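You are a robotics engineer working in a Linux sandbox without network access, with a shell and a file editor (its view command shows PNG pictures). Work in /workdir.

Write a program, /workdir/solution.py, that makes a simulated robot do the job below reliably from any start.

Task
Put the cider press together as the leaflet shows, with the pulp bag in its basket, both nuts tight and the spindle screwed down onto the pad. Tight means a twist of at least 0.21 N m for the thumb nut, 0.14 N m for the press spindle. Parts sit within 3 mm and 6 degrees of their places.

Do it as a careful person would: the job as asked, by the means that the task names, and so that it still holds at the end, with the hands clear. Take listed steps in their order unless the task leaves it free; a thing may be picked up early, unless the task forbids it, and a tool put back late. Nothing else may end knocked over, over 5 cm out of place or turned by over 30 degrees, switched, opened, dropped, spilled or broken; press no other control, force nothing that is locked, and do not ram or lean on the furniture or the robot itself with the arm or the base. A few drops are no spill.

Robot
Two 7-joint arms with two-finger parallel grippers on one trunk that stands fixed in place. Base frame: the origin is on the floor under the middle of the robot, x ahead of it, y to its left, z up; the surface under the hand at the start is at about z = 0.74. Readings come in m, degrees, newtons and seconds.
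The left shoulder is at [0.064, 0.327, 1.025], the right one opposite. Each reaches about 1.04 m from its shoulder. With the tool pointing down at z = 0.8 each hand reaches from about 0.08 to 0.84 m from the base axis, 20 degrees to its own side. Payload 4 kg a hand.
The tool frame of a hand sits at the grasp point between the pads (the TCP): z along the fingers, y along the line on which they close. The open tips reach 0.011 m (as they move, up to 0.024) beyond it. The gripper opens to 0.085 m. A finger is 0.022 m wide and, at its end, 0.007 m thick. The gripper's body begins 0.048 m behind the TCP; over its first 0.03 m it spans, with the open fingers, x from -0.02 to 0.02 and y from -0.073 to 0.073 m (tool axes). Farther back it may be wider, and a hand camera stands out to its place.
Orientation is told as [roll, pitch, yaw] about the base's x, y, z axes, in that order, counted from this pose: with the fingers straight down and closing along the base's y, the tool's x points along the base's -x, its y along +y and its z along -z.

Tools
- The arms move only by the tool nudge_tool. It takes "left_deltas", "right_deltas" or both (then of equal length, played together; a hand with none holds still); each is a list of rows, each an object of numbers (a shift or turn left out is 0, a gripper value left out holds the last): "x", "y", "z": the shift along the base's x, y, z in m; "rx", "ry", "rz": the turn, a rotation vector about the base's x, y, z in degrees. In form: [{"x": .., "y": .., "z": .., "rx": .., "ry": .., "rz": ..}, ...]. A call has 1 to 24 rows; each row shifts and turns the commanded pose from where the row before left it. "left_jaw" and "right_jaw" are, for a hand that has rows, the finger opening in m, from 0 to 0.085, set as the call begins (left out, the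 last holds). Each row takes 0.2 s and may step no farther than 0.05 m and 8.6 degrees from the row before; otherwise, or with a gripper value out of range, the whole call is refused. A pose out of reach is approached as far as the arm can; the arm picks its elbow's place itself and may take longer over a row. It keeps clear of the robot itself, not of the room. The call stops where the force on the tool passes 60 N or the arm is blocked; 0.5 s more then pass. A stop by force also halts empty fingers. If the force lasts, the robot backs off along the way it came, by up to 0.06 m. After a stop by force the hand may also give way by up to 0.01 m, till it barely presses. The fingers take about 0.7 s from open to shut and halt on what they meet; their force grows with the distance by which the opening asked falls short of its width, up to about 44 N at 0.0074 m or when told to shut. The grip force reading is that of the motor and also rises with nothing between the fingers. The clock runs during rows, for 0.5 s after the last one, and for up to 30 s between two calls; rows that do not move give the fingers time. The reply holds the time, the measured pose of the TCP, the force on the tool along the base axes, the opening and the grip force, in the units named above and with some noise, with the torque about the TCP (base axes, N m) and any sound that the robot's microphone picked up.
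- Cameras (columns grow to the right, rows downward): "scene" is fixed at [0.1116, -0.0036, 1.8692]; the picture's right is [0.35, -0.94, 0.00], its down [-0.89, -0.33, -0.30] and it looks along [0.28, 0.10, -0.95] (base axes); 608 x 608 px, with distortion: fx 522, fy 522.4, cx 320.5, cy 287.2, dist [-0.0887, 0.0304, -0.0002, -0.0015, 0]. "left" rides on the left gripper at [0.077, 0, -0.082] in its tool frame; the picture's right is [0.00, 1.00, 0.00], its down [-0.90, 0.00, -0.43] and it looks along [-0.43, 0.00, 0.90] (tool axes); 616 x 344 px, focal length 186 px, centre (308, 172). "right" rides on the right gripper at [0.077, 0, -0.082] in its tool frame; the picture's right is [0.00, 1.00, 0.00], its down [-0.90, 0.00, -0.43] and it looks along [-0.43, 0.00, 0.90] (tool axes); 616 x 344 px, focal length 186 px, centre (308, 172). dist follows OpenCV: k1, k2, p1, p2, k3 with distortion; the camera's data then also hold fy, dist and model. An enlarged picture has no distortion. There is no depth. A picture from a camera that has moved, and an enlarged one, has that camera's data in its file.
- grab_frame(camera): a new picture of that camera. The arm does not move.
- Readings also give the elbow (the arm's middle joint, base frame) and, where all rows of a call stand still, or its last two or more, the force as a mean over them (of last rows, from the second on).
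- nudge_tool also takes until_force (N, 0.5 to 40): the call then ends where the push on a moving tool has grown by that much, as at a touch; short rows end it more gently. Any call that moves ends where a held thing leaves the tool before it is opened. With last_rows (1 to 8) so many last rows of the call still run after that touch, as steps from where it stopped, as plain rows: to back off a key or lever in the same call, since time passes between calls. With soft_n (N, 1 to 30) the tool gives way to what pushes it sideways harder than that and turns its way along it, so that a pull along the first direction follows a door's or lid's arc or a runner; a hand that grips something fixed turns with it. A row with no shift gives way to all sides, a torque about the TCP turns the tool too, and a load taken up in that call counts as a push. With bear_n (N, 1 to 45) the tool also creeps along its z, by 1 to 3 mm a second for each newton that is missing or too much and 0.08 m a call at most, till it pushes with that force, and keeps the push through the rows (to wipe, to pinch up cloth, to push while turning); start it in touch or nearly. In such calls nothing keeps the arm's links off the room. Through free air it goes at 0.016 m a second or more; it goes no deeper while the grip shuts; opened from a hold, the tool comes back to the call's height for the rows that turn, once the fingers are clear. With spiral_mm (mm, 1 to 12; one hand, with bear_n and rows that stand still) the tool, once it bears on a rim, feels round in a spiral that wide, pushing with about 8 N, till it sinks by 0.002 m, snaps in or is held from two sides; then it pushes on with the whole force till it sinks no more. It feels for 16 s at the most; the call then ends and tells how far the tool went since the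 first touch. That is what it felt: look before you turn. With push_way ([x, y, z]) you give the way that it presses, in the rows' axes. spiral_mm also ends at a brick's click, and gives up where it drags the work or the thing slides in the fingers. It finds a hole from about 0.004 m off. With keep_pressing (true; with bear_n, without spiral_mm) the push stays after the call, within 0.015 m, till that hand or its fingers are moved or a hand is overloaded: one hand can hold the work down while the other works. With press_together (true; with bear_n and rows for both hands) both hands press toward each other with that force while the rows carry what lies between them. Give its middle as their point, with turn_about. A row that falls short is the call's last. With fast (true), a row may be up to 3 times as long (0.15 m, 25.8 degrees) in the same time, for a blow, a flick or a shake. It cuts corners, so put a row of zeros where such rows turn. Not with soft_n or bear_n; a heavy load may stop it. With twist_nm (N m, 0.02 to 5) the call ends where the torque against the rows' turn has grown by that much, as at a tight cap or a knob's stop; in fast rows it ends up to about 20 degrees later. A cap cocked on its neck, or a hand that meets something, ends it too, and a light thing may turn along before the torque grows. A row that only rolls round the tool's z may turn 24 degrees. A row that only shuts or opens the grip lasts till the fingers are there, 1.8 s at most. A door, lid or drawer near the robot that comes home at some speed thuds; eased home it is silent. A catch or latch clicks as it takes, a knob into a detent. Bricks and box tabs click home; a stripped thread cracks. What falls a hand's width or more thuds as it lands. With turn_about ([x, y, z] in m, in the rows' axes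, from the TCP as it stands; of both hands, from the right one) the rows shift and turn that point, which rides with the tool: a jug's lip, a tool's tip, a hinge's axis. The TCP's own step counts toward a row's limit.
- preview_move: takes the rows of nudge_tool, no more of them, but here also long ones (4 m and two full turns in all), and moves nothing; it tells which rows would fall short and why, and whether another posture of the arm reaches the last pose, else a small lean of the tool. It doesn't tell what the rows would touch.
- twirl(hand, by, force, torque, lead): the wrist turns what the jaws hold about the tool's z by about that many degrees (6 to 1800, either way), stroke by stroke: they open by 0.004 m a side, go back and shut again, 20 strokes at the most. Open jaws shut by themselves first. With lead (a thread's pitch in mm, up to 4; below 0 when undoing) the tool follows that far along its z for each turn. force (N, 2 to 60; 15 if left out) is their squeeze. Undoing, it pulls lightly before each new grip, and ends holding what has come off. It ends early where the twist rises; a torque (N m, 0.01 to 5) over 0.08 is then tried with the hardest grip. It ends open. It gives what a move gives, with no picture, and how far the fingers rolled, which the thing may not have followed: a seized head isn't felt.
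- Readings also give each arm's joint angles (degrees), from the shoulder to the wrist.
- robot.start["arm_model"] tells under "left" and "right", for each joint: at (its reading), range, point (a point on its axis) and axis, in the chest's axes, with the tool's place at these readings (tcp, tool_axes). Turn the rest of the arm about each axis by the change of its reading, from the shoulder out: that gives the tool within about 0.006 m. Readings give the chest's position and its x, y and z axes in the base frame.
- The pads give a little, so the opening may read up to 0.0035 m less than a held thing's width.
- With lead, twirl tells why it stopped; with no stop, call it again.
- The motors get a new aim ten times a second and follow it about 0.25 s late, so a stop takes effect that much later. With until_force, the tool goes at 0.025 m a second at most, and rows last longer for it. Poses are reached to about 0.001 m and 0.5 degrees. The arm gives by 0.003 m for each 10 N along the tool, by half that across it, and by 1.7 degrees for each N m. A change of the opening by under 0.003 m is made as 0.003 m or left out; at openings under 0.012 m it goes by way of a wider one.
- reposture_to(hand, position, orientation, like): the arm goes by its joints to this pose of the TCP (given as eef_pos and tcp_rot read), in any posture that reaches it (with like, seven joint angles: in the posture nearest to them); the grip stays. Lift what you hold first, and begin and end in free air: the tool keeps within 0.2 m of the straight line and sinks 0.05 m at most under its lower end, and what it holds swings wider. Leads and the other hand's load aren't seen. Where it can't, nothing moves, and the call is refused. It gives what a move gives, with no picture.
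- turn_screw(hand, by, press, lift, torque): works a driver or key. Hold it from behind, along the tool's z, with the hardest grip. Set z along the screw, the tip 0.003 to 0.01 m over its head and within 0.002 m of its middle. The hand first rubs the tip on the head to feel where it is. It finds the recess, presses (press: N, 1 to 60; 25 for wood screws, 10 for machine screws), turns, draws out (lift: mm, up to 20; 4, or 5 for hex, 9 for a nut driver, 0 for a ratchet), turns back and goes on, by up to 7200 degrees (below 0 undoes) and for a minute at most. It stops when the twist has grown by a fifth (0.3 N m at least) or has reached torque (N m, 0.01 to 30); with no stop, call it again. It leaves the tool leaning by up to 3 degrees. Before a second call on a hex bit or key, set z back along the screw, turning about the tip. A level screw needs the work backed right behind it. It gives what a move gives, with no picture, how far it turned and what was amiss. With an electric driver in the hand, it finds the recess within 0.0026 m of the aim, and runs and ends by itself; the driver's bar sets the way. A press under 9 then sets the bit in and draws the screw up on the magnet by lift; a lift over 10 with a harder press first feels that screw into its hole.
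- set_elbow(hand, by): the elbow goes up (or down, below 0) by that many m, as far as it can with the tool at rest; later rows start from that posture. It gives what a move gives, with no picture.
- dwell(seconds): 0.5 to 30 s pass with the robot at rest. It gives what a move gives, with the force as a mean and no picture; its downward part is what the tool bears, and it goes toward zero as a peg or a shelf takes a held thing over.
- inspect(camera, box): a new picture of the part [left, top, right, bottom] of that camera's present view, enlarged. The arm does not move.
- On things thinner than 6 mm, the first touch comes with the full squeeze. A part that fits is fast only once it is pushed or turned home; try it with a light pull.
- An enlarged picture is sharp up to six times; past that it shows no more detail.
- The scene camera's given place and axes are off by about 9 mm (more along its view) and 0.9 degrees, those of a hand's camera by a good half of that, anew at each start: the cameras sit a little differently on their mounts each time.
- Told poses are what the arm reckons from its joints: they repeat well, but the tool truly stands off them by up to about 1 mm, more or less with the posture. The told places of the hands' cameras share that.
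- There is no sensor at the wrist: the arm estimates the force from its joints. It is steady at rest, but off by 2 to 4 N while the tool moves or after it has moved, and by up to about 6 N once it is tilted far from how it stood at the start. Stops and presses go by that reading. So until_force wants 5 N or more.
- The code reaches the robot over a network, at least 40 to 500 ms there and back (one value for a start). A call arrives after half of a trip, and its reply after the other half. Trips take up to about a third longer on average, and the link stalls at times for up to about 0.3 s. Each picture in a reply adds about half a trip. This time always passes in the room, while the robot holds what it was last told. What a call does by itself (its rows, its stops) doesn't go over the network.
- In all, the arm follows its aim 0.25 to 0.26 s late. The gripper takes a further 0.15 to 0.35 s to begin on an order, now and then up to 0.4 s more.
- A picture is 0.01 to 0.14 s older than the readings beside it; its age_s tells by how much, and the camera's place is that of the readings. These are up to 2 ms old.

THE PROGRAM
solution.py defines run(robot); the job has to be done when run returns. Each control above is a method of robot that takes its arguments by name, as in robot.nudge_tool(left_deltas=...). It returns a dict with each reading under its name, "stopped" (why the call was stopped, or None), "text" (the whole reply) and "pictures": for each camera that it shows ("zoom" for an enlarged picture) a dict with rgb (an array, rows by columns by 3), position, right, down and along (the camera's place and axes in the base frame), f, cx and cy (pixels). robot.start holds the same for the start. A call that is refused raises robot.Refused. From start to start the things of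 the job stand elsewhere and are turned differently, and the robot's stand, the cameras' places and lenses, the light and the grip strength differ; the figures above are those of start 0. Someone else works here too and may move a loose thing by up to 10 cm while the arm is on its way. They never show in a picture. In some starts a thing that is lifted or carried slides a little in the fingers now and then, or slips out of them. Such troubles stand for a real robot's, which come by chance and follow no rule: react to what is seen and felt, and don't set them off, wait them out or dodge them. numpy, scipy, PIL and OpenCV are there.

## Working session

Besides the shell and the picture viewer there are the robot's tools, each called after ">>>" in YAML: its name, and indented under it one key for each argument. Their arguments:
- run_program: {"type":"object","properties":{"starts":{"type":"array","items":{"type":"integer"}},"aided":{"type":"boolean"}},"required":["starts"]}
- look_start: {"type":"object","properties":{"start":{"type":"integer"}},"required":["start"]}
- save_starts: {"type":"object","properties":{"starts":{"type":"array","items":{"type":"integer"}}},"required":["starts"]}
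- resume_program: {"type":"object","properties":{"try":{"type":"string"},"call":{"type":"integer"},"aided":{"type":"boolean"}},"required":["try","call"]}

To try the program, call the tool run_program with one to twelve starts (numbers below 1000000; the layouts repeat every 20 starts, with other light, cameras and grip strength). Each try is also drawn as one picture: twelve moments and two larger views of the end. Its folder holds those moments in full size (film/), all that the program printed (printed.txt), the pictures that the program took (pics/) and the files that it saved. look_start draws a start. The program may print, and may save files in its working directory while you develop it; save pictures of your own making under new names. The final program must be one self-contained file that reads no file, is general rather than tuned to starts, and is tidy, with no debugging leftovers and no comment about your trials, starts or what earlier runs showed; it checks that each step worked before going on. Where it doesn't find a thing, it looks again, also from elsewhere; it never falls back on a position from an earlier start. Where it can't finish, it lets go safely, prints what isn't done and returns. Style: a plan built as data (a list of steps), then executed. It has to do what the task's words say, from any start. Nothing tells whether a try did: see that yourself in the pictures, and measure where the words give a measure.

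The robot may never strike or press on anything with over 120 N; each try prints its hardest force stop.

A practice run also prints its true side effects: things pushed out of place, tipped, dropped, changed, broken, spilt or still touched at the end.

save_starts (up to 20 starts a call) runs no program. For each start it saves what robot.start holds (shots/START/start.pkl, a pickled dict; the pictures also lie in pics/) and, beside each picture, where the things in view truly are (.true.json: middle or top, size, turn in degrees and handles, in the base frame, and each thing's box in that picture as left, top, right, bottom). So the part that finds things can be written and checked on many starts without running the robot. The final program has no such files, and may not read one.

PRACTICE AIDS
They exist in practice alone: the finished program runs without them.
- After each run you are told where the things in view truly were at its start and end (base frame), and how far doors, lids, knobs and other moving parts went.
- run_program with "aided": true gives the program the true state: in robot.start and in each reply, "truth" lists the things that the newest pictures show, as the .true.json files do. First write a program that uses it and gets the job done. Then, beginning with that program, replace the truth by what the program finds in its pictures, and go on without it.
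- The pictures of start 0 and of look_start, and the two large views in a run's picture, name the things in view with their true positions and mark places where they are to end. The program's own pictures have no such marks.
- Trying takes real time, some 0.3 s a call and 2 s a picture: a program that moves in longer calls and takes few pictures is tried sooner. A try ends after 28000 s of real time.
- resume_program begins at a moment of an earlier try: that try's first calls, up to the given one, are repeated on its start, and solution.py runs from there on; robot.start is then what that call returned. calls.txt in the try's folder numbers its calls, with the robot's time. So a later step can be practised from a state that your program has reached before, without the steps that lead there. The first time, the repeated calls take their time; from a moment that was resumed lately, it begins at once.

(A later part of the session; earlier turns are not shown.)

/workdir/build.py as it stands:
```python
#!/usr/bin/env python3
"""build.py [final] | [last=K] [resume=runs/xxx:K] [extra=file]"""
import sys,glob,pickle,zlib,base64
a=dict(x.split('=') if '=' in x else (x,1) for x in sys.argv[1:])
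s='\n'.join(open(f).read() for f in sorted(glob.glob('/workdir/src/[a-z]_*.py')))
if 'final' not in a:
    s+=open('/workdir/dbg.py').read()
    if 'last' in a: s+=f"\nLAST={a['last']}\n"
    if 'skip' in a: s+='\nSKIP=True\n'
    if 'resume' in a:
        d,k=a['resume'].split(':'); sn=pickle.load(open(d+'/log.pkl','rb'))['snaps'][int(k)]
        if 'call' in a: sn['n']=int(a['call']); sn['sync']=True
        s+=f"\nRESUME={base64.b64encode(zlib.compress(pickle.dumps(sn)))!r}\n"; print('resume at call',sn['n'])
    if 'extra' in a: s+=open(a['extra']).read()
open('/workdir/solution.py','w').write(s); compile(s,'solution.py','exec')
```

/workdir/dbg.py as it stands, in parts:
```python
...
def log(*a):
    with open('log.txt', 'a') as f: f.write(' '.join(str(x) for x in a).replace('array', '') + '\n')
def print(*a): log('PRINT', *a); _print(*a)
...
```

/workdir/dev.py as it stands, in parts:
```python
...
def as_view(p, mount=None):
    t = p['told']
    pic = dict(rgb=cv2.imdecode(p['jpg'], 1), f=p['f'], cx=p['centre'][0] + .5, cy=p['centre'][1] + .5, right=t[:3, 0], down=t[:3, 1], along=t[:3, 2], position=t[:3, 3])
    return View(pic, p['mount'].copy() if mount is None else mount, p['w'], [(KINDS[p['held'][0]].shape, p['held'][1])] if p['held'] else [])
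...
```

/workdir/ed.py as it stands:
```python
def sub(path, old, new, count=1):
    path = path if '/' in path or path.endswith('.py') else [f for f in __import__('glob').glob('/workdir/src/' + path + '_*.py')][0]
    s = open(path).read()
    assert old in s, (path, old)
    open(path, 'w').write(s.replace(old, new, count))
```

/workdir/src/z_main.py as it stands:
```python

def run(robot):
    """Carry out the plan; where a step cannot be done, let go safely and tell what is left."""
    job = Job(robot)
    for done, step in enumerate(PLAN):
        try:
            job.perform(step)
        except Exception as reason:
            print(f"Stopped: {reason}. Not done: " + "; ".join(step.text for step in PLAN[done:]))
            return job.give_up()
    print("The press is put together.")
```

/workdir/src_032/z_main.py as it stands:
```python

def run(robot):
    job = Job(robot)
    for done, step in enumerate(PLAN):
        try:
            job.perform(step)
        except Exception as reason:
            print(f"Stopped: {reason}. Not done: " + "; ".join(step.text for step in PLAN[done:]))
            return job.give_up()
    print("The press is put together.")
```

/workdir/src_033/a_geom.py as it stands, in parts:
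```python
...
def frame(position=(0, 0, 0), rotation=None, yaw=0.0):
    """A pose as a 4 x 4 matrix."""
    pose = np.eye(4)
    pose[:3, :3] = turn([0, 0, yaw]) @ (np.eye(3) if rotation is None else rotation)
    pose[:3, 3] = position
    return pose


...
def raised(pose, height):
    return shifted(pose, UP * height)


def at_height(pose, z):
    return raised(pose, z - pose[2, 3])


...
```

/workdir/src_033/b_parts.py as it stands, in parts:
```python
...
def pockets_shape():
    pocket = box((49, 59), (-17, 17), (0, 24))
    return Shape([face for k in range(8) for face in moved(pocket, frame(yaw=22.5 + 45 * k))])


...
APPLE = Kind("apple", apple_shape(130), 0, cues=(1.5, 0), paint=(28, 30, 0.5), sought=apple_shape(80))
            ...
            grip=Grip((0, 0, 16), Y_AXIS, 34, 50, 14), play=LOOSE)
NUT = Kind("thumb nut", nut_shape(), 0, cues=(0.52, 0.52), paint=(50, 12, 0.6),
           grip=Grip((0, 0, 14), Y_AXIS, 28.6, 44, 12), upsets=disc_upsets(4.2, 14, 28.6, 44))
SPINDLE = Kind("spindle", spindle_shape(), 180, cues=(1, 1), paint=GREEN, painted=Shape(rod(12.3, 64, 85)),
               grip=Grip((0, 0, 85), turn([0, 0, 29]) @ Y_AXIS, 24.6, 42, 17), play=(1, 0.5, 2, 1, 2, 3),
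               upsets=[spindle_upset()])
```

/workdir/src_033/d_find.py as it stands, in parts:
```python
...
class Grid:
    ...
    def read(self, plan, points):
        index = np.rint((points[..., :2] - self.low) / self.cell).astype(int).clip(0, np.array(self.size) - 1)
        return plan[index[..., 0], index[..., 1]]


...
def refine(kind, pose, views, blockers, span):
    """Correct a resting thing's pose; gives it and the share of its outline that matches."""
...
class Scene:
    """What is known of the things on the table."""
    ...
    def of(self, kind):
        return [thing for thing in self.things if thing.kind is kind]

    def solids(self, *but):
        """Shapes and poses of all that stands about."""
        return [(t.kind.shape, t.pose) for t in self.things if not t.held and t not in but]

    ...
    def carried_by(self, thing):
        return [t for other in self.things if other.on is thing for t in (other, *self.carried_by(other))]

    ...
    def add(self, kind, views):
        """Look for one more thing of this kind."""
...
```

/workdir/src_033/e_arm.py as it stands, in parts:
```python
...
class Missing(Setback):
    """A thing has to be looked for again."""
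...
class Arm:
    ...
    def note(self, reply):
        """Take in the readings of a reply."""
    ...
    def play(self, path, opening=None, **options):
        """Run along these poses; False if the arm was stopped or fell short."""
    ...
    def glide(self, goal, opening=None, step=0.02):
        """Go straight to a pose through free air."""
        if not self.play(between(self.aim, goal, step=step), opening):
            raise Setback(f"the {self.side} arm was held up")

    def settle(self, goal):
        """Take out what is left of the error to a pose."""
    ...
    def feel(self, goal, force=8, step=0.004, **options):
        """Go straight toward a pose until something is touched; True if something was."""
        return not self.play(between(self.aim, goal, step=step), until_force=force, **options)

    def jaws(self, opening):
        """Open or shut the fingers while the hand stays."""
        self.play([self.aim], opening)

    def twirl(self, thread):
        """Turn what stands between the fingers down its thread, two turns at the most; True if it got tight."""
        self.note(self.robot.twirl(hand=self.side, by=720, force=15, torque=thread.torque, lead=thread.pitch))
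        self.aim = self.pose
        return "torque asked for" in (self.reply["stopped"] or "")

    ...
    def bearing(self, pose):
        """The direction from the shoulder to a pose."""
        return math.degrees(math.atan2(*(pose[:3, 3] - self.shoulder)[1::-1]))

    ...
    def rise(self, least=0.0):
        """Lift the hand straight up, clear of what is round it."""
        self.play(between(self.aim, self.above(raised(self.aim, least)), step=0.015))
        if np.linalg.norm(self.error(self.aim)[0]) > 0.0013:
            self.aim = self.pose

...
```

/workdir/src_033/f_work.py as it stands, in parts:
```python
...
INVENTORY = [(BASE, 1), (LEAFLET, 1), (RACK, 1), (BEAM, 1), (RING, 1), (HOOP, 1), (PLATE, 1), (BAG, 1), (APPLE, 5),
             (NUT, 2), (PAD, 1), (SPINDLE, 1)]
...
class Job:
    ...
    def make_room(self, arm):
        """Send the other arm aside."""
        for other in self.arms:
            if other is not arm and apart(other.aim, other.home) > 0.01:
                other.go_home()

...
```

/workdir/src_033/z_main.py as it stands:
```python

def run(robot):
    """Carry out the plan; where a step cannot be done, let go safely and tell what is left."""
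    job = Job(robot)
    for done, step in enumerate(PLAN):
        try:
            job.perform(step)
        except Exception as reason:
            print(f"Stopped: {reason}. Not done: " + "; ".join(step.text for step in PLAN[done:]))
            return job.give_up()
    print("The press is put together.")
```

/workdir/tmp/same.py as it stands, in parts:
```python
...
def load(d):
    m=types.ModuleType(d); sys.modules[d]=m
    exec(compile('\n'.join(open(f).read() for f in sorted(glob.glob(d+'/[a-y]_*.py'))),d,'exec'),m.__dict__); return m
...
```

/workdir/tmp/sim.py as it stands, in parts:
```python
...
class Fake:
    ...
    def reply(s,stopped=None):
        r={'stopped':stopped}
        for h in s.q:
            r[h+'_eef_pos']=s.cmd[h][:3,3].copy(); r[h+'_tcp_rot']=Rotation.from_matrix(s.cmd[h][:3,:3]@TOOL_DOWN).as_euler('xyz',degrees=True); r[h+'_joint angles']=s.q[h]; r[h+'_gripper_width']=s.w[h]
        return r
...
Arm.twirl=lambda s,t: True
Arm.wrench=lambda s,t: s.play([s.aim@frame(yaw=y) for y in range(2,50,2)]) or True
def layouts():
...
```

View /workdir/tmp/o.png

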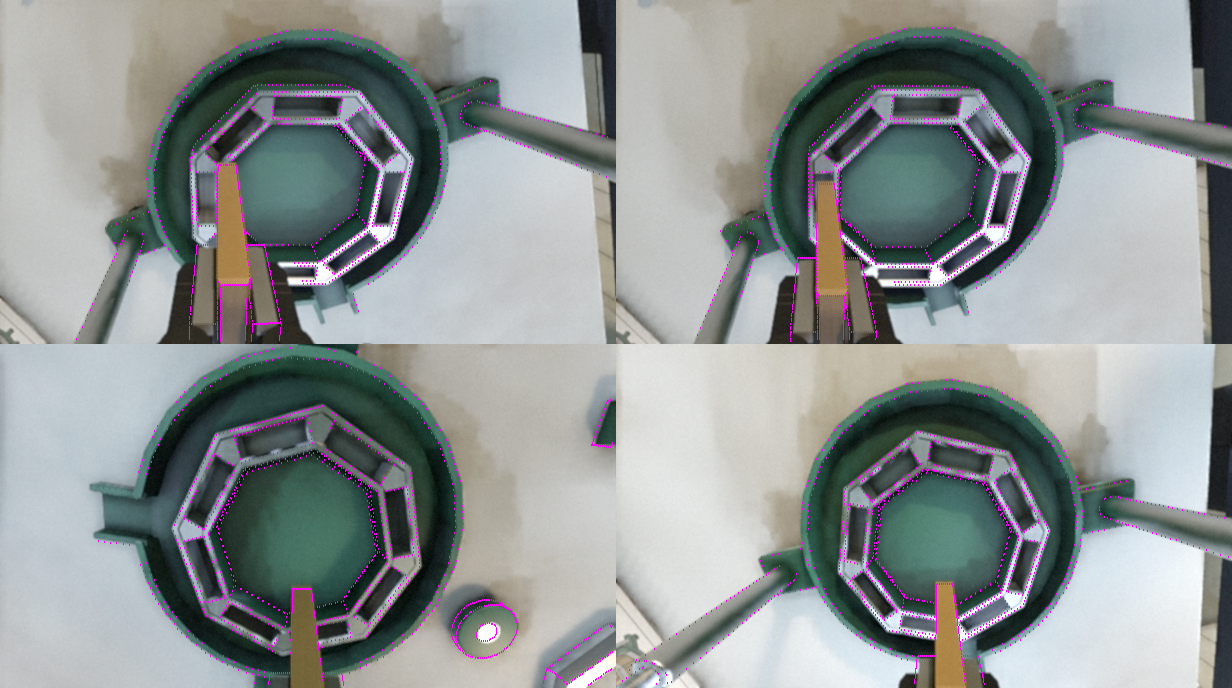

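```bash
cd /workdir && cat > tmp/shares.py <<'E'
import re,glob,sys,collections,numpy as np
S=collections.defaultdict(list)
for f in sorted(sum([glob.glob(f'runs/{g}/log.txt') for g in sys.argv[1].split(',')],[])):
    L=open(f).read().split('\n'); buf=[]
    for l in L:
        m=re.match(r'\s+refine (.*) \[(.*)\] ([0-9.]+)',l)
        if m: buf.append((m[1],np.array(m[2].split(),float),float(m[3]))); continue
        if l.startswith('   guess') or l.startswith('   fit') : continue
        k=l.split(' ')[0]
        if k in('LINEUP','CONFIRM','LOCATE'):
            if k=='LOCATE':
                name=re.match(r'LOCATE (.*?) \[',l)[1]; b=[x for x in buf if x[0]==name]
                if b: S[k,name].append((max(x[2] for x in b),f[5:17]))
            else:
                for n,d,s in buf: S[k,n].append((s,f[5:17]))
        if not l.startswith('  #') and not l.startswith('#') and not l.startswith('HOLD'): buf=[]
for k in sorted(S):
    v=sorted(S[k]); print(k,len(v),'median',v[len(v)//2][0],'low',[(a,b[:3]+b[9:]) for a,b in v[:5]])
E
./py tmp/shares.py '026*,029*,033*'; grep -h calfit runs/0{26,29,33}*/log.txt | awk '{print $2}' | sort | head -8 | tr '\n' ' '
```

```text
('CONFIRM', 'cross beam') 30 median 0.87 low [(0.8, '02947/'), (0.81, '033100'), (0.82, '02630/'), (0.83, '02623/'), (0.83, '02629/')]
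('CONFIRM', 'pocket ring') 36 median 0.7 low [(0.48, '033111'), (0.49, '02944/'), (0.52, '02622/'), (0.54, '02943/'), (0.54, '02945/')]
('CONFIRM', 'pressing plate') 30 median 0.86 low [(0.77, '02945/'), (0.79, '02623/'), (0.79, '02630/'), (0.8, '02947/'), (0.8, '033103')]
('CONFIRM', 'pressure pad') 30 median 0.7 low [(0.59, '02630/'), (0.61, '02953/'), (0.66, '02620/'), (0.66, '02947/'), (0.66, '02950/')]
('CONFIRM', 'pulp bag') 35 median 0.49 low [(0.44, '02629/'), (0.44, '02953/'), (0.46, '02624/'), (0.46, '033103'), (0.46, '033107')]
('CONFIRM', 'stave') 281 median 0.73 low [(0.5, '02954/'), (0.51, '02629/'), (0.53, '02621/'), (0.54, '02944/'), (0.55, '02944/')]
('CONFIRM', 'top hoop') 35 median 0.69 low [(0.61, '02624/'), (0.61, '02947/'), (0.61, '033103'), (0.63, '02943/'), (0.64, '033108')]
('LINEUP', 'cross beam') 97 median 0.83 low [(0.68, '02953/'), (0.72, '02953/'), (0.73, '02630/'), (0.73, '02947/'), (0.73, '033100')]
('LINEUP', 'pocket ring') 320 median 0.72 low [(0.54, '02622/'), (0.55, '02622/'), (0.55, '02622/'), (0.55, '02943/'), (0.55, '02944/')]
('LINEUP', 'press base') 578 median 0.75 low [(0.57, '02620/'), (0.59, '02953/'), (0.6, '02943/'), (0.6, '02944/'), (0.6, '02944/')]
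('LINEUP', 'pressing plate') 30 median 0.77 low [(0.69, '02630/'), (0.7, '02950/'), (0.7, '033106'), (0.72, '02623/'), (0.72, '033103')]
('LOCATE', 'cross beam') 32 median 0.92 low [(0.8, '02947/'), (0.82, '033107'), (0.86, '02953/'), (0.86, '033100'), (0.88, '02630/')]
('LOCATE', 'pocket ring') 37 median 0.69 low [(0.56, '02943/'), (0.56, '033111'), (0.59, '02621/'), (0.61, '02620/'), (0.61, '02944/')]
('LOCATE', 'pressing plate') 40 median 0.83 low [(0.52, '02954/'), (0.55, '02954/'), (0.71, '02947/'), (0.74, '033103'), (0.76, '02638/')]
('LOCATE', 'pressure pad') 37 median 0.74 low [(0.59, '02942/'), (0.6, '02942/'), (0.61, '02953/'), (0.67, '02623/'), (0.67, '02630/')]
('LOCATE', 'pulp bag') 46 median 0.67 low [(0.4, '02621/'), (0.42, '02621/'), (0.45, '02621/'), (0.48, '02621/'), (0.59, '02945/')]
('LOCATE', 'spindle') 74 median 0.72 low [(0.59, '02625/'), (0.59, '033108'), (0.6, '02947/'), (0.6, '02948/'), (0.61, '02629/')]
('LOCATE', 'stave') 282 median 0.81 low [(0.59, '02622/'), (0.61, '02620/'), (0.61, '02622/'), (0.62, '02622/'), (0.62, '02945/')]
('LOCATE', 'thumb nut') 91 median 0.68 low [(0.57, '02623/'), (0.57, '02623/'), (0.57, '02945/'), (0.57, '02947/'), (0.58, '02623/')]
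('LOCATE', 'top hoop') 38 median 0.75 low [(0.64, '02953/'), (0.65, '02945/'), (0.66, '02945/'), (0.66, '02954/'), (0.67, '02638/')]
0.64 0.65 0.66 0.66 0.67 0.68 0.68 0.68 
```

```bash
cd /workdir && ./S 033_start110 2 | head -50; ./S 033_start105 11 | head -40;  ./S 033_start101 17 | head -60
```

```text
STEP 2 stand stave 1 in its pocket after call 62 cpu 36
CHOOSE stave left (0, 0, 92) yaw 91 lean 0 final 0.1s
 refine stave [ 0.8 0. 0. 0. 0. -0.1] 0.84
LOCATE stave [-0.2 0.4 -0. 0. 0. -0.2] 1.0s
HOLD 0.1s [ 0. 0.2 -0.2 0. -0. 0. ] PRIOR 
 refine press base [ 0.1 0.2 0. 0. 0. -0.1] 0.77
 refine pocket ring [ 0.3 -0.1 0. 0. 0. 0.1] 0.78
LINEUP [ 0.3 -0.3 0.2 -0. 0. 0. ] 0.8s
#82 l 13r[0,0,-31.0,0,0,0] uf=10 p=[482.5 43.2 868.4] e=[0.1 -0. 6. ][0.3 0.1 -0. ] F=[2 -1 2] Tz=0.18 w=8.9 q7=34 STOP=felt
LOWER True [-0.2 -0. 0.2]
 refine stave [-4.3 1.2 0. 0. 0. 0.9] 0.59
 fit tip [ 1.7 -1.2 -1.7 -0.8 0.6 -0. ] 0.81
CONFIRM stave False [-4.3 1.2 0. 0. 0. 0.9] 
PRINT stand stave 1 in its pocket: the stave does not sit right
 refine stave [-0.9 1.5 0. 0. 0. 0.1] 0.78
 fit tip [ 0.3 -1.6 0.5 -1.1 -0.1 -0. ] 0.81
CONFIRM stave True [-0.9 1.5 0. 0. 0. 0.1] 
STEP 11 put the pulp bag in the basket after call 280 cpu 56
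CHOOSE pulp bag left (0, 0, 88) yaw 180 lean 0 final 0.1s
 guess pulp bag 0 1.26 [0.324 0.451 0.74 ]
 guess pulp bag 0 0.53 [0.348 0.442 0.74 ]
 refine pulp bag [-0.3 0. 0. 0. 0. 0. ] 0.67
 refine pulp bag [-6.3 0. 0. 0. 0. 0. ] 0.67
 refine pulp bag [-30.3 9. 0. 0. 0. 0. ] 0.67
LOCATE pulp bag [-0.3 0. 0. 0. 0. 0. ] 0.2s
PRINT put the pulp bag in the basket: the pulp bag is not where it should be
 guess pulp bag 0 1.14 [0.308 0.392 0.74 ]
 refine pulp bag [-2.1 -1.8 0. 0. 0. 0. ] 0.72
SEEK pulp bag [0.306 0.39 0.74 ] 0 0 
CHOOSE pulp bag left (0, 0, 88) yaw 165 lean 0 final 0.1s
 guess pulp bag 0 1.22 [0.312 0.387 0.74 ]
 guess pulp bag 0 0.52 [0.336 0.384 0.74 ]
 refine pulp bag [-0.6 0. 0. 0. 0. 0. ] 0.7
 refine pulp bag [-6.7 3. 0. 0. 0. 0. ] 0.7
 refine pulp bag [-30.7 6. 0. 0. 0. 0. ] 0.7
LOCATE pulp bag [-0.7 0. 0. 0. 0. 0. ] 0.2s
HOLD 0.4s [ 0.4 0.2 0.8 0. 0. -0. ] PRIOR 
 refine press base [-1.4 0. 0. 0. 0. 0.2] 0.81
LINEUP [ 0.3 -1.4 -0.8 0. -0. -0.2] 0.7s
#315 l 24r[0,0,-59.1,0,0,0] uf=10 p=[428.1 -7.6 909.8] e=[0.2 0.2 -1.2][-0.2 0.1 0.2] F=[0 -1 -4] Tz=0.05 w=19.9 q7=3
#316 l 17r[0,0,-41.9,0,0,0] uf=10 p=[427.7 -7.4 873.8] e=[-0.2 0.4 4.7][-0.2 0.1 0.2] F=[-2 -1 -3] Tz=0.05 w=19.9 q7=2 STOP=felt
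LOWER True [-0.1 0.2 -1.1]
 refine pulp bag [-0.9 0.6 0. 0. 0. 0. ] 0.53
 fit tip [-0.4 0. 0.1 0.1 0.6 -0. ] 0.53
CONFIRM pulp bag True [-0.9 0.6 0. 0. 0. 0. ] 
STEP 17 start the second thumb nut on its thread after call 496 cpu 68
CHOOSE thumb nut right (0, 0, 14) yaw -135 lean 0 final 0.1s
 guess thumb nut 0 1.11 [ 0.584 -0.122 0.74 ]
 refine thumb nut [-0.5 -0.9 0. 0. 0. 0. ] 0.84
 refine thumb nut [-0.5 -0.9 0. 0. 0. 0. ] 0.84
LOCATE thumb nut [-0.5 -0.9 0. 0. 0. 0. ] 0.1s
PRINT start the second thumb nut on its thread: the thumb nut is not where it should be
 guess thumb nut 0 1.0 [ 0.619 -0.039 0.74 ]
 refine thumb nut [-1.1 1.3 0. 0. 0. 0. ] 0.83
SEEK thumb nut [ 0.618 -0.037 0.74 ] 0 0 
CHOOSE thumb nut right (0, 0, 14) yaw -135 lean 0 final 0.1s
 guess thumb nut 0 1.12 [ 0.618 -0.037 0.74 ]
 refine thumb nut [-0.1 0. 0. 0. 0. 0. ] 0.81
 refine thumb nut [-0.1 0. 0. 0. 0. 0. ] 0.81
LOCATE thumb nut [-0.1 0. 0. 0. 0. 0. ] 0.1s
HOLD 0.3s [-0.6 -0.1 0.4 -0. 0. -0. ] PRIOR 
 refine press base [-0.2 -0.7 -0. 0. 0. 0.6] 0.82
 refine cross beam [ 0.8 0.3 0. 0. 0. -0.3] 0.87
 fit mark [-0. 0.1 0. 0. 0. 0. ] 0.72
LINEUP [ 0.8 -0.1 -0.4 0. -0. -0.2] 1.1s
#537 r 6r[0,0,-14.0,0,0,0] uf=10 p=[412.8 -21.4 944.1] e=[0.8 1.3 5.6][0.1 -0.3 -0.2] F=[0 0 3] Tz=0.21 w=28.3 q7=112 STOP=felt
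LOWER True [ 0. 0.1 -1. ]
#538 r 12r[0.5,0.4,0,0,0,-90] bear_n=5 p=[413. -21.2 943. ] e=[-0.3 -0.2 -1.1][0.1 0. -0.2] F=[-1 2 5] Tz=0.24 w=26.9 q7=35
#539 r 12r[0.4,-0.5,0,0,0,-90] bear_n=5 p=[413.2 -21.3 942.8] e=[-0.6 0.2 -0.2][0. -0. -0.1] F=[-1 2 3] Tz=0.4 w=26.9 q7=-44
#540 r 12r[-0.5,-0.4,0,0,0,-90] bear_n=5 p=[412.9 -21.6 942.5] e=[-0.3 0.3 -0.3][0.2 -0.2 0. ] F=[0 4 2] Tz=0.32 w=26.9 q7=-124
#542 r 10r[0,0,9.0,0,0,0] uf=7 p=[412.9 -21.6 942.5] e=[-0.3 0.3 -11. ][0.2 -0.2 0.1] F=[1 2 0] Tz=0.3 w=26.9 q7=-124 STOP=felt
THREAD True [ 0.1 -0.9 4.9]
```

```bash
cd /workdir && ./py - <<'E'
import pickle
D=pickle.load(open('runs/033_start101/log.pkl','rb'))
s=D['snaps'][20]['start']
print(s['arm_model']['left']['range'], s['arm_model']['right']['range'])
E
for r in 100 101 102 103 104 105 106 107 108 109 110; do ./S 033_start$r 20 | grep 'uf=6' | head -1 | sed 's/r\[.*q7/ q7/'; ./S 033_start$r 16 | grep 'uf=6' | head -1 | sed 's/r\[.*q7/ q7/'; done | tr '\n' ';'; grep -n 'def tighten' -A 28 src/f_work.py; grep -n 'def twirl' -A 12 src/e_arm.py
```

```text
[[-175.0, 175.0], [-126.0, 126.0], [-175.0, 175.0], [2.0, 145.0], [-175.0, 175.0], [-117.0, 117.0], [-175.0, 175.0]] [[-175.0, 175.0], [-126.0, 126.0], [-175.0, 175.0], [2.0, 145.0], [-175.0, 175.0], [-117.0, 117.0], [-175.0, 175.0]]
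#558 l 13 q7=-79 STOP=felt;#420 l 13 q7=-79 STOP=felt;#645 l 13 q7=-80 STOP=felt;#445 l 13 q7=-78 STOP=felt;#619 l 13 q7=-76 STOP=felt;#424 r 13 q7=73 STOP=felt;#572 l 13 q7=-79 STOP=felt;#425 l 13 q7=-75 STOP=felt;#595 l 13 q7=-80 STOP=felt;#412 r 13 q7=68 STOP=felt;#638 l 13 q7=-78 STOP=felt;#427 r 13 q7=70 STOP=felt;#563 l 13 q7=-80 STOP=felt;#416 r 13 q7=70 STOP=felt;#617 l 13 q7=-76 STOP=felt;#423 r 13 q7=73 STOP=felt;#628 l 13 q7=-77 STOP=felt;#417 l 13 q7=-75 STOP=felt;#584 l 13 q7=-81 STOP=felt;#411 r 13 q7=68 STOP=felt;#616 l 13 q7=-80 STOP=felt;#417 r 13 q7=69 STOP=felt;481:    def tighten(self, place):
482-        """Run a part down its thread, till it is felt to be down and has twice resisted the twist."""
483-        if not any(t.place is place for t in self.scene.things):
484-            self.fit_part(place)
485-        thing, thread = next(t for t in self.scene.things if t.place is place), place.thread
486-        arm, grip, stops = thing.arm, thing.kind.grip, 0
487-        yaw = arm.bearing(thing.pose) + 260
488-        self.make_room(arm)
489-        for _ in range(10):
490-            self.touch_top(arm, thing, yaw)
491-            height = thing.pose[2, 3] - self.seat(place)[2, 3]
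492-            top = apply(thing.pose, thing.kind.shape.high * UP)
493-            tool = tool_pose(top + UP * (reach_of_tips(grip.width / 1000) - thread.depth), yaw)
494-            arm.jaws(grip.opening / 1000)
495-            if height < -0.0025 or arm.feel(tool):
496-                break
497-            arm.settle(tool)
498-            if height < 0.002 and stops and (arm.wrench(thread.torque) or stops > 1):
499-                arm.jaws(grip.opening / 1000)
500-                return arm.rise(0.03)
501-            stops = stops + 1 if arm.twirl(thread) else 0
502-            thing.pose = raised(thing.pose, arm.pose[2, 3] - tool[2, 3])
503-            arm.jaws(grip.opening / 1000)
504-            arm.glide(raised(arm.aim, thread.depth + 0.012))
505-        raise Missing(thing)
506-
507-    def clear_hands(self):
508-        """Send both arms aside."""
509-        for arm in self.arms:
189:    def twirl(self, thread):
190-        """Turn what stands between the fingers down its thread, two turns at the most; True if it got tight."""
191-        self.note(self.robot.twirl(hand=self.side, by=720, force=15, torque=thread.torque, lead=thread.pitch))
192-        self.aim = self.pose
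193-        return "torque asked for" in (self.reply["stopped"] or "")
194-
195-    def wrench(self, torque):
196-        """Turn what stands between the fingers a little with the hardest grip; True if it bears this torque."""
197-        self.jaws(0.0)
198-        self.play([self.aim @ frame(yaw=yaw) for yaw in range(2, 50, 2)], twist_nm=torque)
199-        return "torque grew" in (self.reply["stopped"] or "")
200-
201-    def dots(self, opening):
```

```bash
cd /workdir && cat > tmp/e1.py <<'E'
from ed import sub
sub('e', '''        """Turn what stands between the fingers down its thread, two turns at the most; True if it got tight."""
        self.note(self.robot.twirl(hand=self.side, by=720, force=15, torque=thread.torque, lead=thread.pitch))
        self.aim = self.pose
        return "torque asked for" in (self.reply["stopped"] or "")

    def wrench(self, torque):
        """Turn what stands between the fingers a little with the hardest grip; True if it bears this torque."""
        self.jaws(0.0)
        self.play([self.aim @ frame(yaw=yaw) for yaw in range(2, 50, 2)], twist_nm=torque)
        return "torque grew" in (self.reply["stopped"] or "")
''', '''        """Turn what stands between the fingers down its thread, two turns at the most; True if it resists."""
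        self.note(self.robot.twirl(hand=self.side, by=720, force=15, torque=thread.torque, lead=thread.pitch))
        self.aim = self.pose
        return bool(self.reply["stopped"])

    def twist(self, angle):
        """Turn the hand slowly, by this angle at the most; True if it meets a firm twist."""
        self.play([self.aim @ frame(yaw=yaw) for yaw in range(2, angle + 1, 2)], twist_nm=FIRM_TWIST)
        return "torque grew" in (self.reply["stopped"] or "")

    def wrench(self):
        """Turn what stands between the fingers a little with the hardest grip; True if it resists."""
        self.jaws(0.0)
        return self.twist(48)

    def crank(self):
        """Go down beside a spindle's bar and push it round with open fingers; True if it resists."""
        top = self.aim
        for yaw in (0, -75):
            self.glide(top @ frame(yaw=yaw), 0.052)
            if not self.feel(raised(self.aim, -0.016)):
                resisted = self.twist(192)
                self.glide(self.aim @ frame(yaw=-10))
                return resisted
            self.glide(at_height(self.aim, top[2, 3]))
        return False
''')
sub('e', '''class Setback(Exception):''', '''FIRM_TWIST = 0.3                        # N m, well above what the task calls tight


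class Setback(Exception):''')
sub('f', '''    torque: float                       # N m, well above what the task asks for
''', '''    torque: float                       # N m, at which the running down ends
    bar: bool = False                   # whether it has a bar to be tightened by
''')
sub('f', '''        arm, grip, stops = thing.arm, thing.kind.grip, 0
        yaw = arm.bearing(thing.pose) + 260
        self.make_room(arm)
        for _ in range(10):''', '''        arm, grip, resisted = thing.arm, thing.kind.grip, False
        yaw = arm.bearing(thing.pose) + 260
        self.make_room(arm)
        for _ in range(12):''')
sub('f', '''                break
            arm.settle(tool)
            if height < 0.002 and stops and (arm.wrench(thread.torque) or stops > 1):
                arm.jaws(grip.opening / 1000)
                return arm.rise(0.03)
            stops = stops + 1 if arm.twirl(thread) else 0
            thing.pose = raised(thing.pose, arm.pose[2, 3] - tool[2, 3])
            arm.jaws(grip.opening / 1000)
            arm.glide(raised(arm.aim, thread.depth + 0.012))
        raise Missing(thing)
''', '''                raise Missing(thing)
            arm.settle(tool)
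            down, again = height < 0.002, resisted
            if down and thread.bar:
                resisted = arm.crank()
            elif down and again:
                resisted = arm.wrench()
            else:
                resisted = arm.twirl(thread)
                thing.pose = raised(thing.pose, arm.pose[2, 3] - tool[2, 3])
            arm.jaws(max(arm.opening, grip.opening / 1000))
            arm.glide(at_height(arm.aim, tool[2, 3] + thread.depth + 0.012))
            if down and again and resisted:
                return arm.rise(0.02)
        raise Setback(f"the {thing.kind.name} does not get tight")
''')
sub('f', '''        pose, share = refine(thing.kind, thing.pose, views, self.scene.solids(thing), span)
        if share < thing''', '''        yaws = range(0, 180, 10) if thing.place and thing.kind is SPINDLE else (0,)
        pose, share = max((refine(thing.kind, thing.pose @ frame(yaw=yaw), views, self.scene.solids(thing), span)
                           for yaw in yaws), key=lambda found: found[1])
        if share < thing''')
sub('b', '''painted=pockets_shape(),
''', '''painted=pockets_shape(), sure=0.38,
''')
sub('g', '''depth=0.0048, torque=0.3))''', '''depth=0.0048, torque=0.2, bar=True))''')
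E
./py tmp/e1.py && head -12 src/e_arm.py && cat > tmp/surv2.py <<'E'
"""shares of the things that the survey finds"""
from dev import *
import time
runs=sorted(sum([glob.glob('runs/'+g) for g in sys.argv[1].split(',')],[]))[int(sys.argv[2])::int(sys.argv[3])]
for d in runs:
    try: D=pickle.load(open(d+'/log.pkl','rb'))
    except Exception: continue
    if 1 not in D['snaps']: continue
    n1=D['snaps'][1]['n']
    P=[p for p in D['pics'] if p['n']<=n1 and abs((p['told'])[2,3]-1.14)<0.01 and abs(p['f']-262)<8]
    M={h:a['mount'] for h,a in zip(('left','right'),D['snaps'][1]['arms'])}
    V=[as_view(p,M[p['hand']]) for p in P[:6]]
    sc=Scene(); out=[]
    for kind,count in INVENTORY:
        while len(sc.of(kind))<count and sc.add(kind,V):
            t=sc.of(kind)[-1]
            if kind is not APPLE: out.append(f"{refine(kind,t.pose,V,sc.solids(t,*sc.carried_by(t)),2)[1]:.2f}")
        if len(sc.of(kind))<count and kind is not APPLE: out.append('NO')
    print(d[5:],' '.join(out),flush=True)
E
echo "base leaf rack beam ring hoop plate bag nut nut pad spindle"; (OMP_NUM_THREADS=1 ./py tmp/surv2.py '026*,029*,033*' 0 2 > tmp/a.txt & OMP_NUM_THREADS=1 ./py tmp/surv2.py '026*,029*,033*' 1 2 > tmp/b.txt; wait); sort tmp/a.txt tmp/b.txt
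```

```text
# ---------------------------------------------------------------- arms

FIRM_TWIST = 0.3                        # N m, well above what the task calls tight


class Setback(Exception):
    """A step did not go as it should; it may be tried again."""


class Missing(Setback):
    """A thing has to be looked for again."""
    complaint = "is not where it should be"
base leaf rack beam ring hoop plate bag nut nut pad spindle
026_start20 0.63 0.54 0.72 0.77 0.57 0.77 0.86 0.67 0.72 0.64 0.72 0.68
026_start21 0.69 0.57 0.69 0.88 0.56 0.86 0.83 0.65 0.66 0.64 0.78 0.69
026_start22 0.69 0.54 0.70 0.84 0.58 0.87 0.85 0.67 0.73 0.69 0.72 0.73
026_start23 0.73 0.58 0.74 0.76 0.75 0.78 0.80 0.71 0.64 0.62 0.79 0.77
026_start24 0.67 0.58 0.75 0.83 0.65 0.84 0.85 0.69 0.67 0.65 0.73 0.75
026_start25 0.70 0.57 0.77 0.82 0.69 0.85 0.84 0.68 0.68 0.64 0.85 0.69
026_start26 0.71 0.59 0.75 0.75 0.71 0.84 0.81 0.70 0.69 0.59 0.75 0.66
026_start27 0.78 0.60 0.73 0.88 0.70 0.86 0.87 0.70 0.72 0.67 0.85 0.81
026_start28 0.67 0.58 0.73 0.77 0.73 0.70 0.81 0.68 0.67 0.63 0.84 0.79
026_start29 0.71 0.54 0.75 0.77 0.65 0.81 0.80 0.66 0.66 0.65 0.82 0.56
026_start30 0.70 0.54 0.77 0.65 0.77 0.71 0.76 0.67 0.65 0.63 0.78 0.76
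026_start38 0.70 0.62 0.71 0.77 0.63 0.81 0.78 0.71 0.71 0.67 0.80 0.71
029_start41 0.73 0.66 0.75 0.88 0.67 0.83 0.81 0.70 0.75 0.71 0.86 0.73
029_start42 0.68 0.60 0.75 0.82 0.66 0.85 0.86 0.69 0.74 0.68 0.71 0.73
029_start43 0.65 0.47 0.69 0.69 0.57 0.72 0.74 0.62 0.64 0.62 0.64 0.68
029_start44 0.68 0.51 0.69 0.85 0.62 0.81 0.86 0.64 0.68 0.61 0.76 0.71
029_start45 0.70 0.51 0.69 0.87 0.58 0.78 0.80 0.63 0.63 0.63 0.79 0.66
029_start46 0.71 0.59 0.72 0.81 0.71 0.72 0.82 0.66 0.64 0.60 0.73 0.61
029_start47 0.60 0.54 0.68 0.66 0.62 0.78 0.75 0.65 0.59 0.58 0.78 0.78
029_start48 0.71 0.54 0.74 0.78 0.79 0.76 0.81 0.69 0.66 0.56 0.81 0.77
029_start50 0.74 0.56 0.77 0.67 0.75 0.78 0.79 0.65 0.67 0.57 0.80 0.75
029_start53 0.60 0.49 0.73 0.68 0.62 0.72 0.78 0.64 0.65 0.57 0.69 0.70
029_start54 0.69 0.55 0.77 0.79 0.62 0.73 0.79 0.65 0.73 0.64 0.78 0.77
033_start100 0.70 0.54 0.75 0.72 0.69 0.71 0.77 0.69 0.70 0.66 0.83 0.72
033_start101 0.76 0.71 0.78 0.90 0.70 0.83 0.83 0.70 0.78 0.76 0.88 0.78
033_start102 0.73 0.58 0.72 0.80 0.64 0.82 0.78 0.71 0.68 0.55 0.77 0.70
033_start103 0.72 0.57 0.68 0.72 0.67 0.77 0.79 0.69 0.70 0.69 0.79 0.77
033_start104 0.73 0.62 0.80 0.88 0.69 0.86 0.81 0.68 0.74 0.67 0.78 0.64
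033_start105 0.76 0.67 0.73 0.89 0.73 0.85 0.86 0.69 0.75 0.71 0.87 0.72
033_start106 0.75 0.61 0.74 0.80 0.74 0.68 0.78 0.68 0.63 0.64 0.77 0.65
033_start107 0.65 0.54 0.74 0.72 0.65 0.84 0.80 0.70 0.60 0.61 0.81 0.82
033_start108 0.69 0.54 0.71 0.69 0.71 0.73 0.82 0.70 0.62 0.60 0.80 0.80
033_start109 0.67 0.58 0.80 0.90 0.68 0.75 0.89 0.68 0.66 0.65 0.90 0.67
033_start110 0.74 0.63 0.76 0.69 0.74 0.80 0.84 0.68 0.79 0.72 0.81 0.66
033_start111 0.71 0.55 0.65 0.90 0.58 0.85 0.78 0.63 0.68 0.68 0.84 0.70
```

```bash
cd /workdir && cat > tmp/e2.py <<'E'
from ed import sub
sub('b', '''paint=(50, 12, 0.6),
''', '''paint=(50, 12, 0.6), sure=0.45,
''')
s=open('src/z_main.py').read(); open('src/z_main.py','w').write(s)
s=open('src/g_plan.py').read(); open('src/g_plan.py','w').write(s.rstrip('\n')+'\n')
E
./py tmp/e2.py
grep -n 'twirl\|twist_nm\|torque' tmp/sim.py | head; tmp/simall 0 8; ./build.py
```

```text
34:    def twirl(s,**k): return s.reply()
62:Arm.twirl=lambda s,t: True
0
TypeError: <lambda>() missing 1 required positional argument: 't'
TypeError: <lambda>() missing 1 required positional argument: 't'
TypeError: <lambda>() missing 1 required positional argument: 't'
TypeError: <lambda>() missing 1 required positional argument: 't'
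TypeError: <lambda>() missing 1 required positional argument: 't'
TypeError: <lambda>() missing 1 required positional argument: 't'
TypeError: <lambda>() missing 1 required positional argument: 't'
TypeError: <lambda>() missing 1 required positional argument: 't'
```

```bash
cd /workdir && sed -n 55,70p tmp/sim.py; sed -i 's/^Arm.wrench=lambda s,t: True/Arm.wrench=lambda s: True; Arm.crank=lambda s: True/; s/Arm.wrench=lambda s,t:/Arm.wrench=lambda s:/' tmp/sim.py; grep -n wrench tmp/sim.py; tmp/simall 0 8
```

```text
    def let_go(s,arm,on=None):
        s.robot.skip=(arm.held,); Job.let_go(s,arm,on); s.robot.skip=()
    def touch_top(s,arm,thing,yaw):
        thing.pose=s.seat(thing.place); s.robot.skip=(thing,)
        try: Job.touch_top(s,arm,thing,yaw)
        except Missing: pass
Arm.picture=lambda s,*a: None
Arm.twirl=lambda s,t: True
Arm.wrench=lambda s,t: s.play([s.aim@frame(yaw=y) for y in range(2,50,2)]) or True
def layouts():
    out={}
    for d in sorted(glob.glob('runs/02[2-9]_start*')+glob.glob('runs/0[3-9]*_start*')):
        try: sn=pickle.load(open(d+'/log.pkl','rb'))['snaps'][1]
        except Exception: continue
        out[int(d.split('start')[1].split('_')[0])%20]=sn
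    return out
63:Arm.wrench=lambda s: s.play([s.aim@frame(yaw=y) for y in range(2,50,2)]) or True
0
0 L 0 FAIL 20 Setback('the spindle does not get tight') 14s  pad:l8  nut:r8 tighten the spindle: the spindle does not get tight
1 L 1 FAIL 20 Setback('the spindle does not get tight') 13s ring:l16 late:r8 tighten the spindle: the spindle does not get tight
2 L 2 FAIL 20 Setback('the spindle does not get tight') 15s ndle:l0T ndle:l38R tighten the spindle: the spindle does not get tight
3 L 3 FAIL 20 Setback('the spindle does not get tight') 13s  tighten the spindle: the spindle does not get tight
4 L 4 FAIL 20 Setback('the spindle does not get tight') 16s ndle:l0T ndle:l38R tighten the spindle: the spindle does not get tight
5 L 5 FAIL 20 Setback('the spindle does not get tight') 15s ring:l8  nut:r8 ndle:l0T ndle:l38R tighten the spindle: the spindle does not get tight
6 L 6 FAIL 20 Setback('the spindle does not get tight') 12s  tighten the spindle: the spindle does not get tight
7 L 7 FAIL 20 Setback('the spindle does not get tight') 14s ndle:l0T ndle:l38R tighten the spindle: the spindle does not get tight
```

```bash
cd /workdir && sed -i 's/^Arm.wrench=.*/Arm.twist=lambda s,a: s.play([s.aim@frame(yaw=y) for y in range(2,a+1,2)])/' tmp/sim.py; tmp/simall 0 20; ./build.py
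```

```text
20
```

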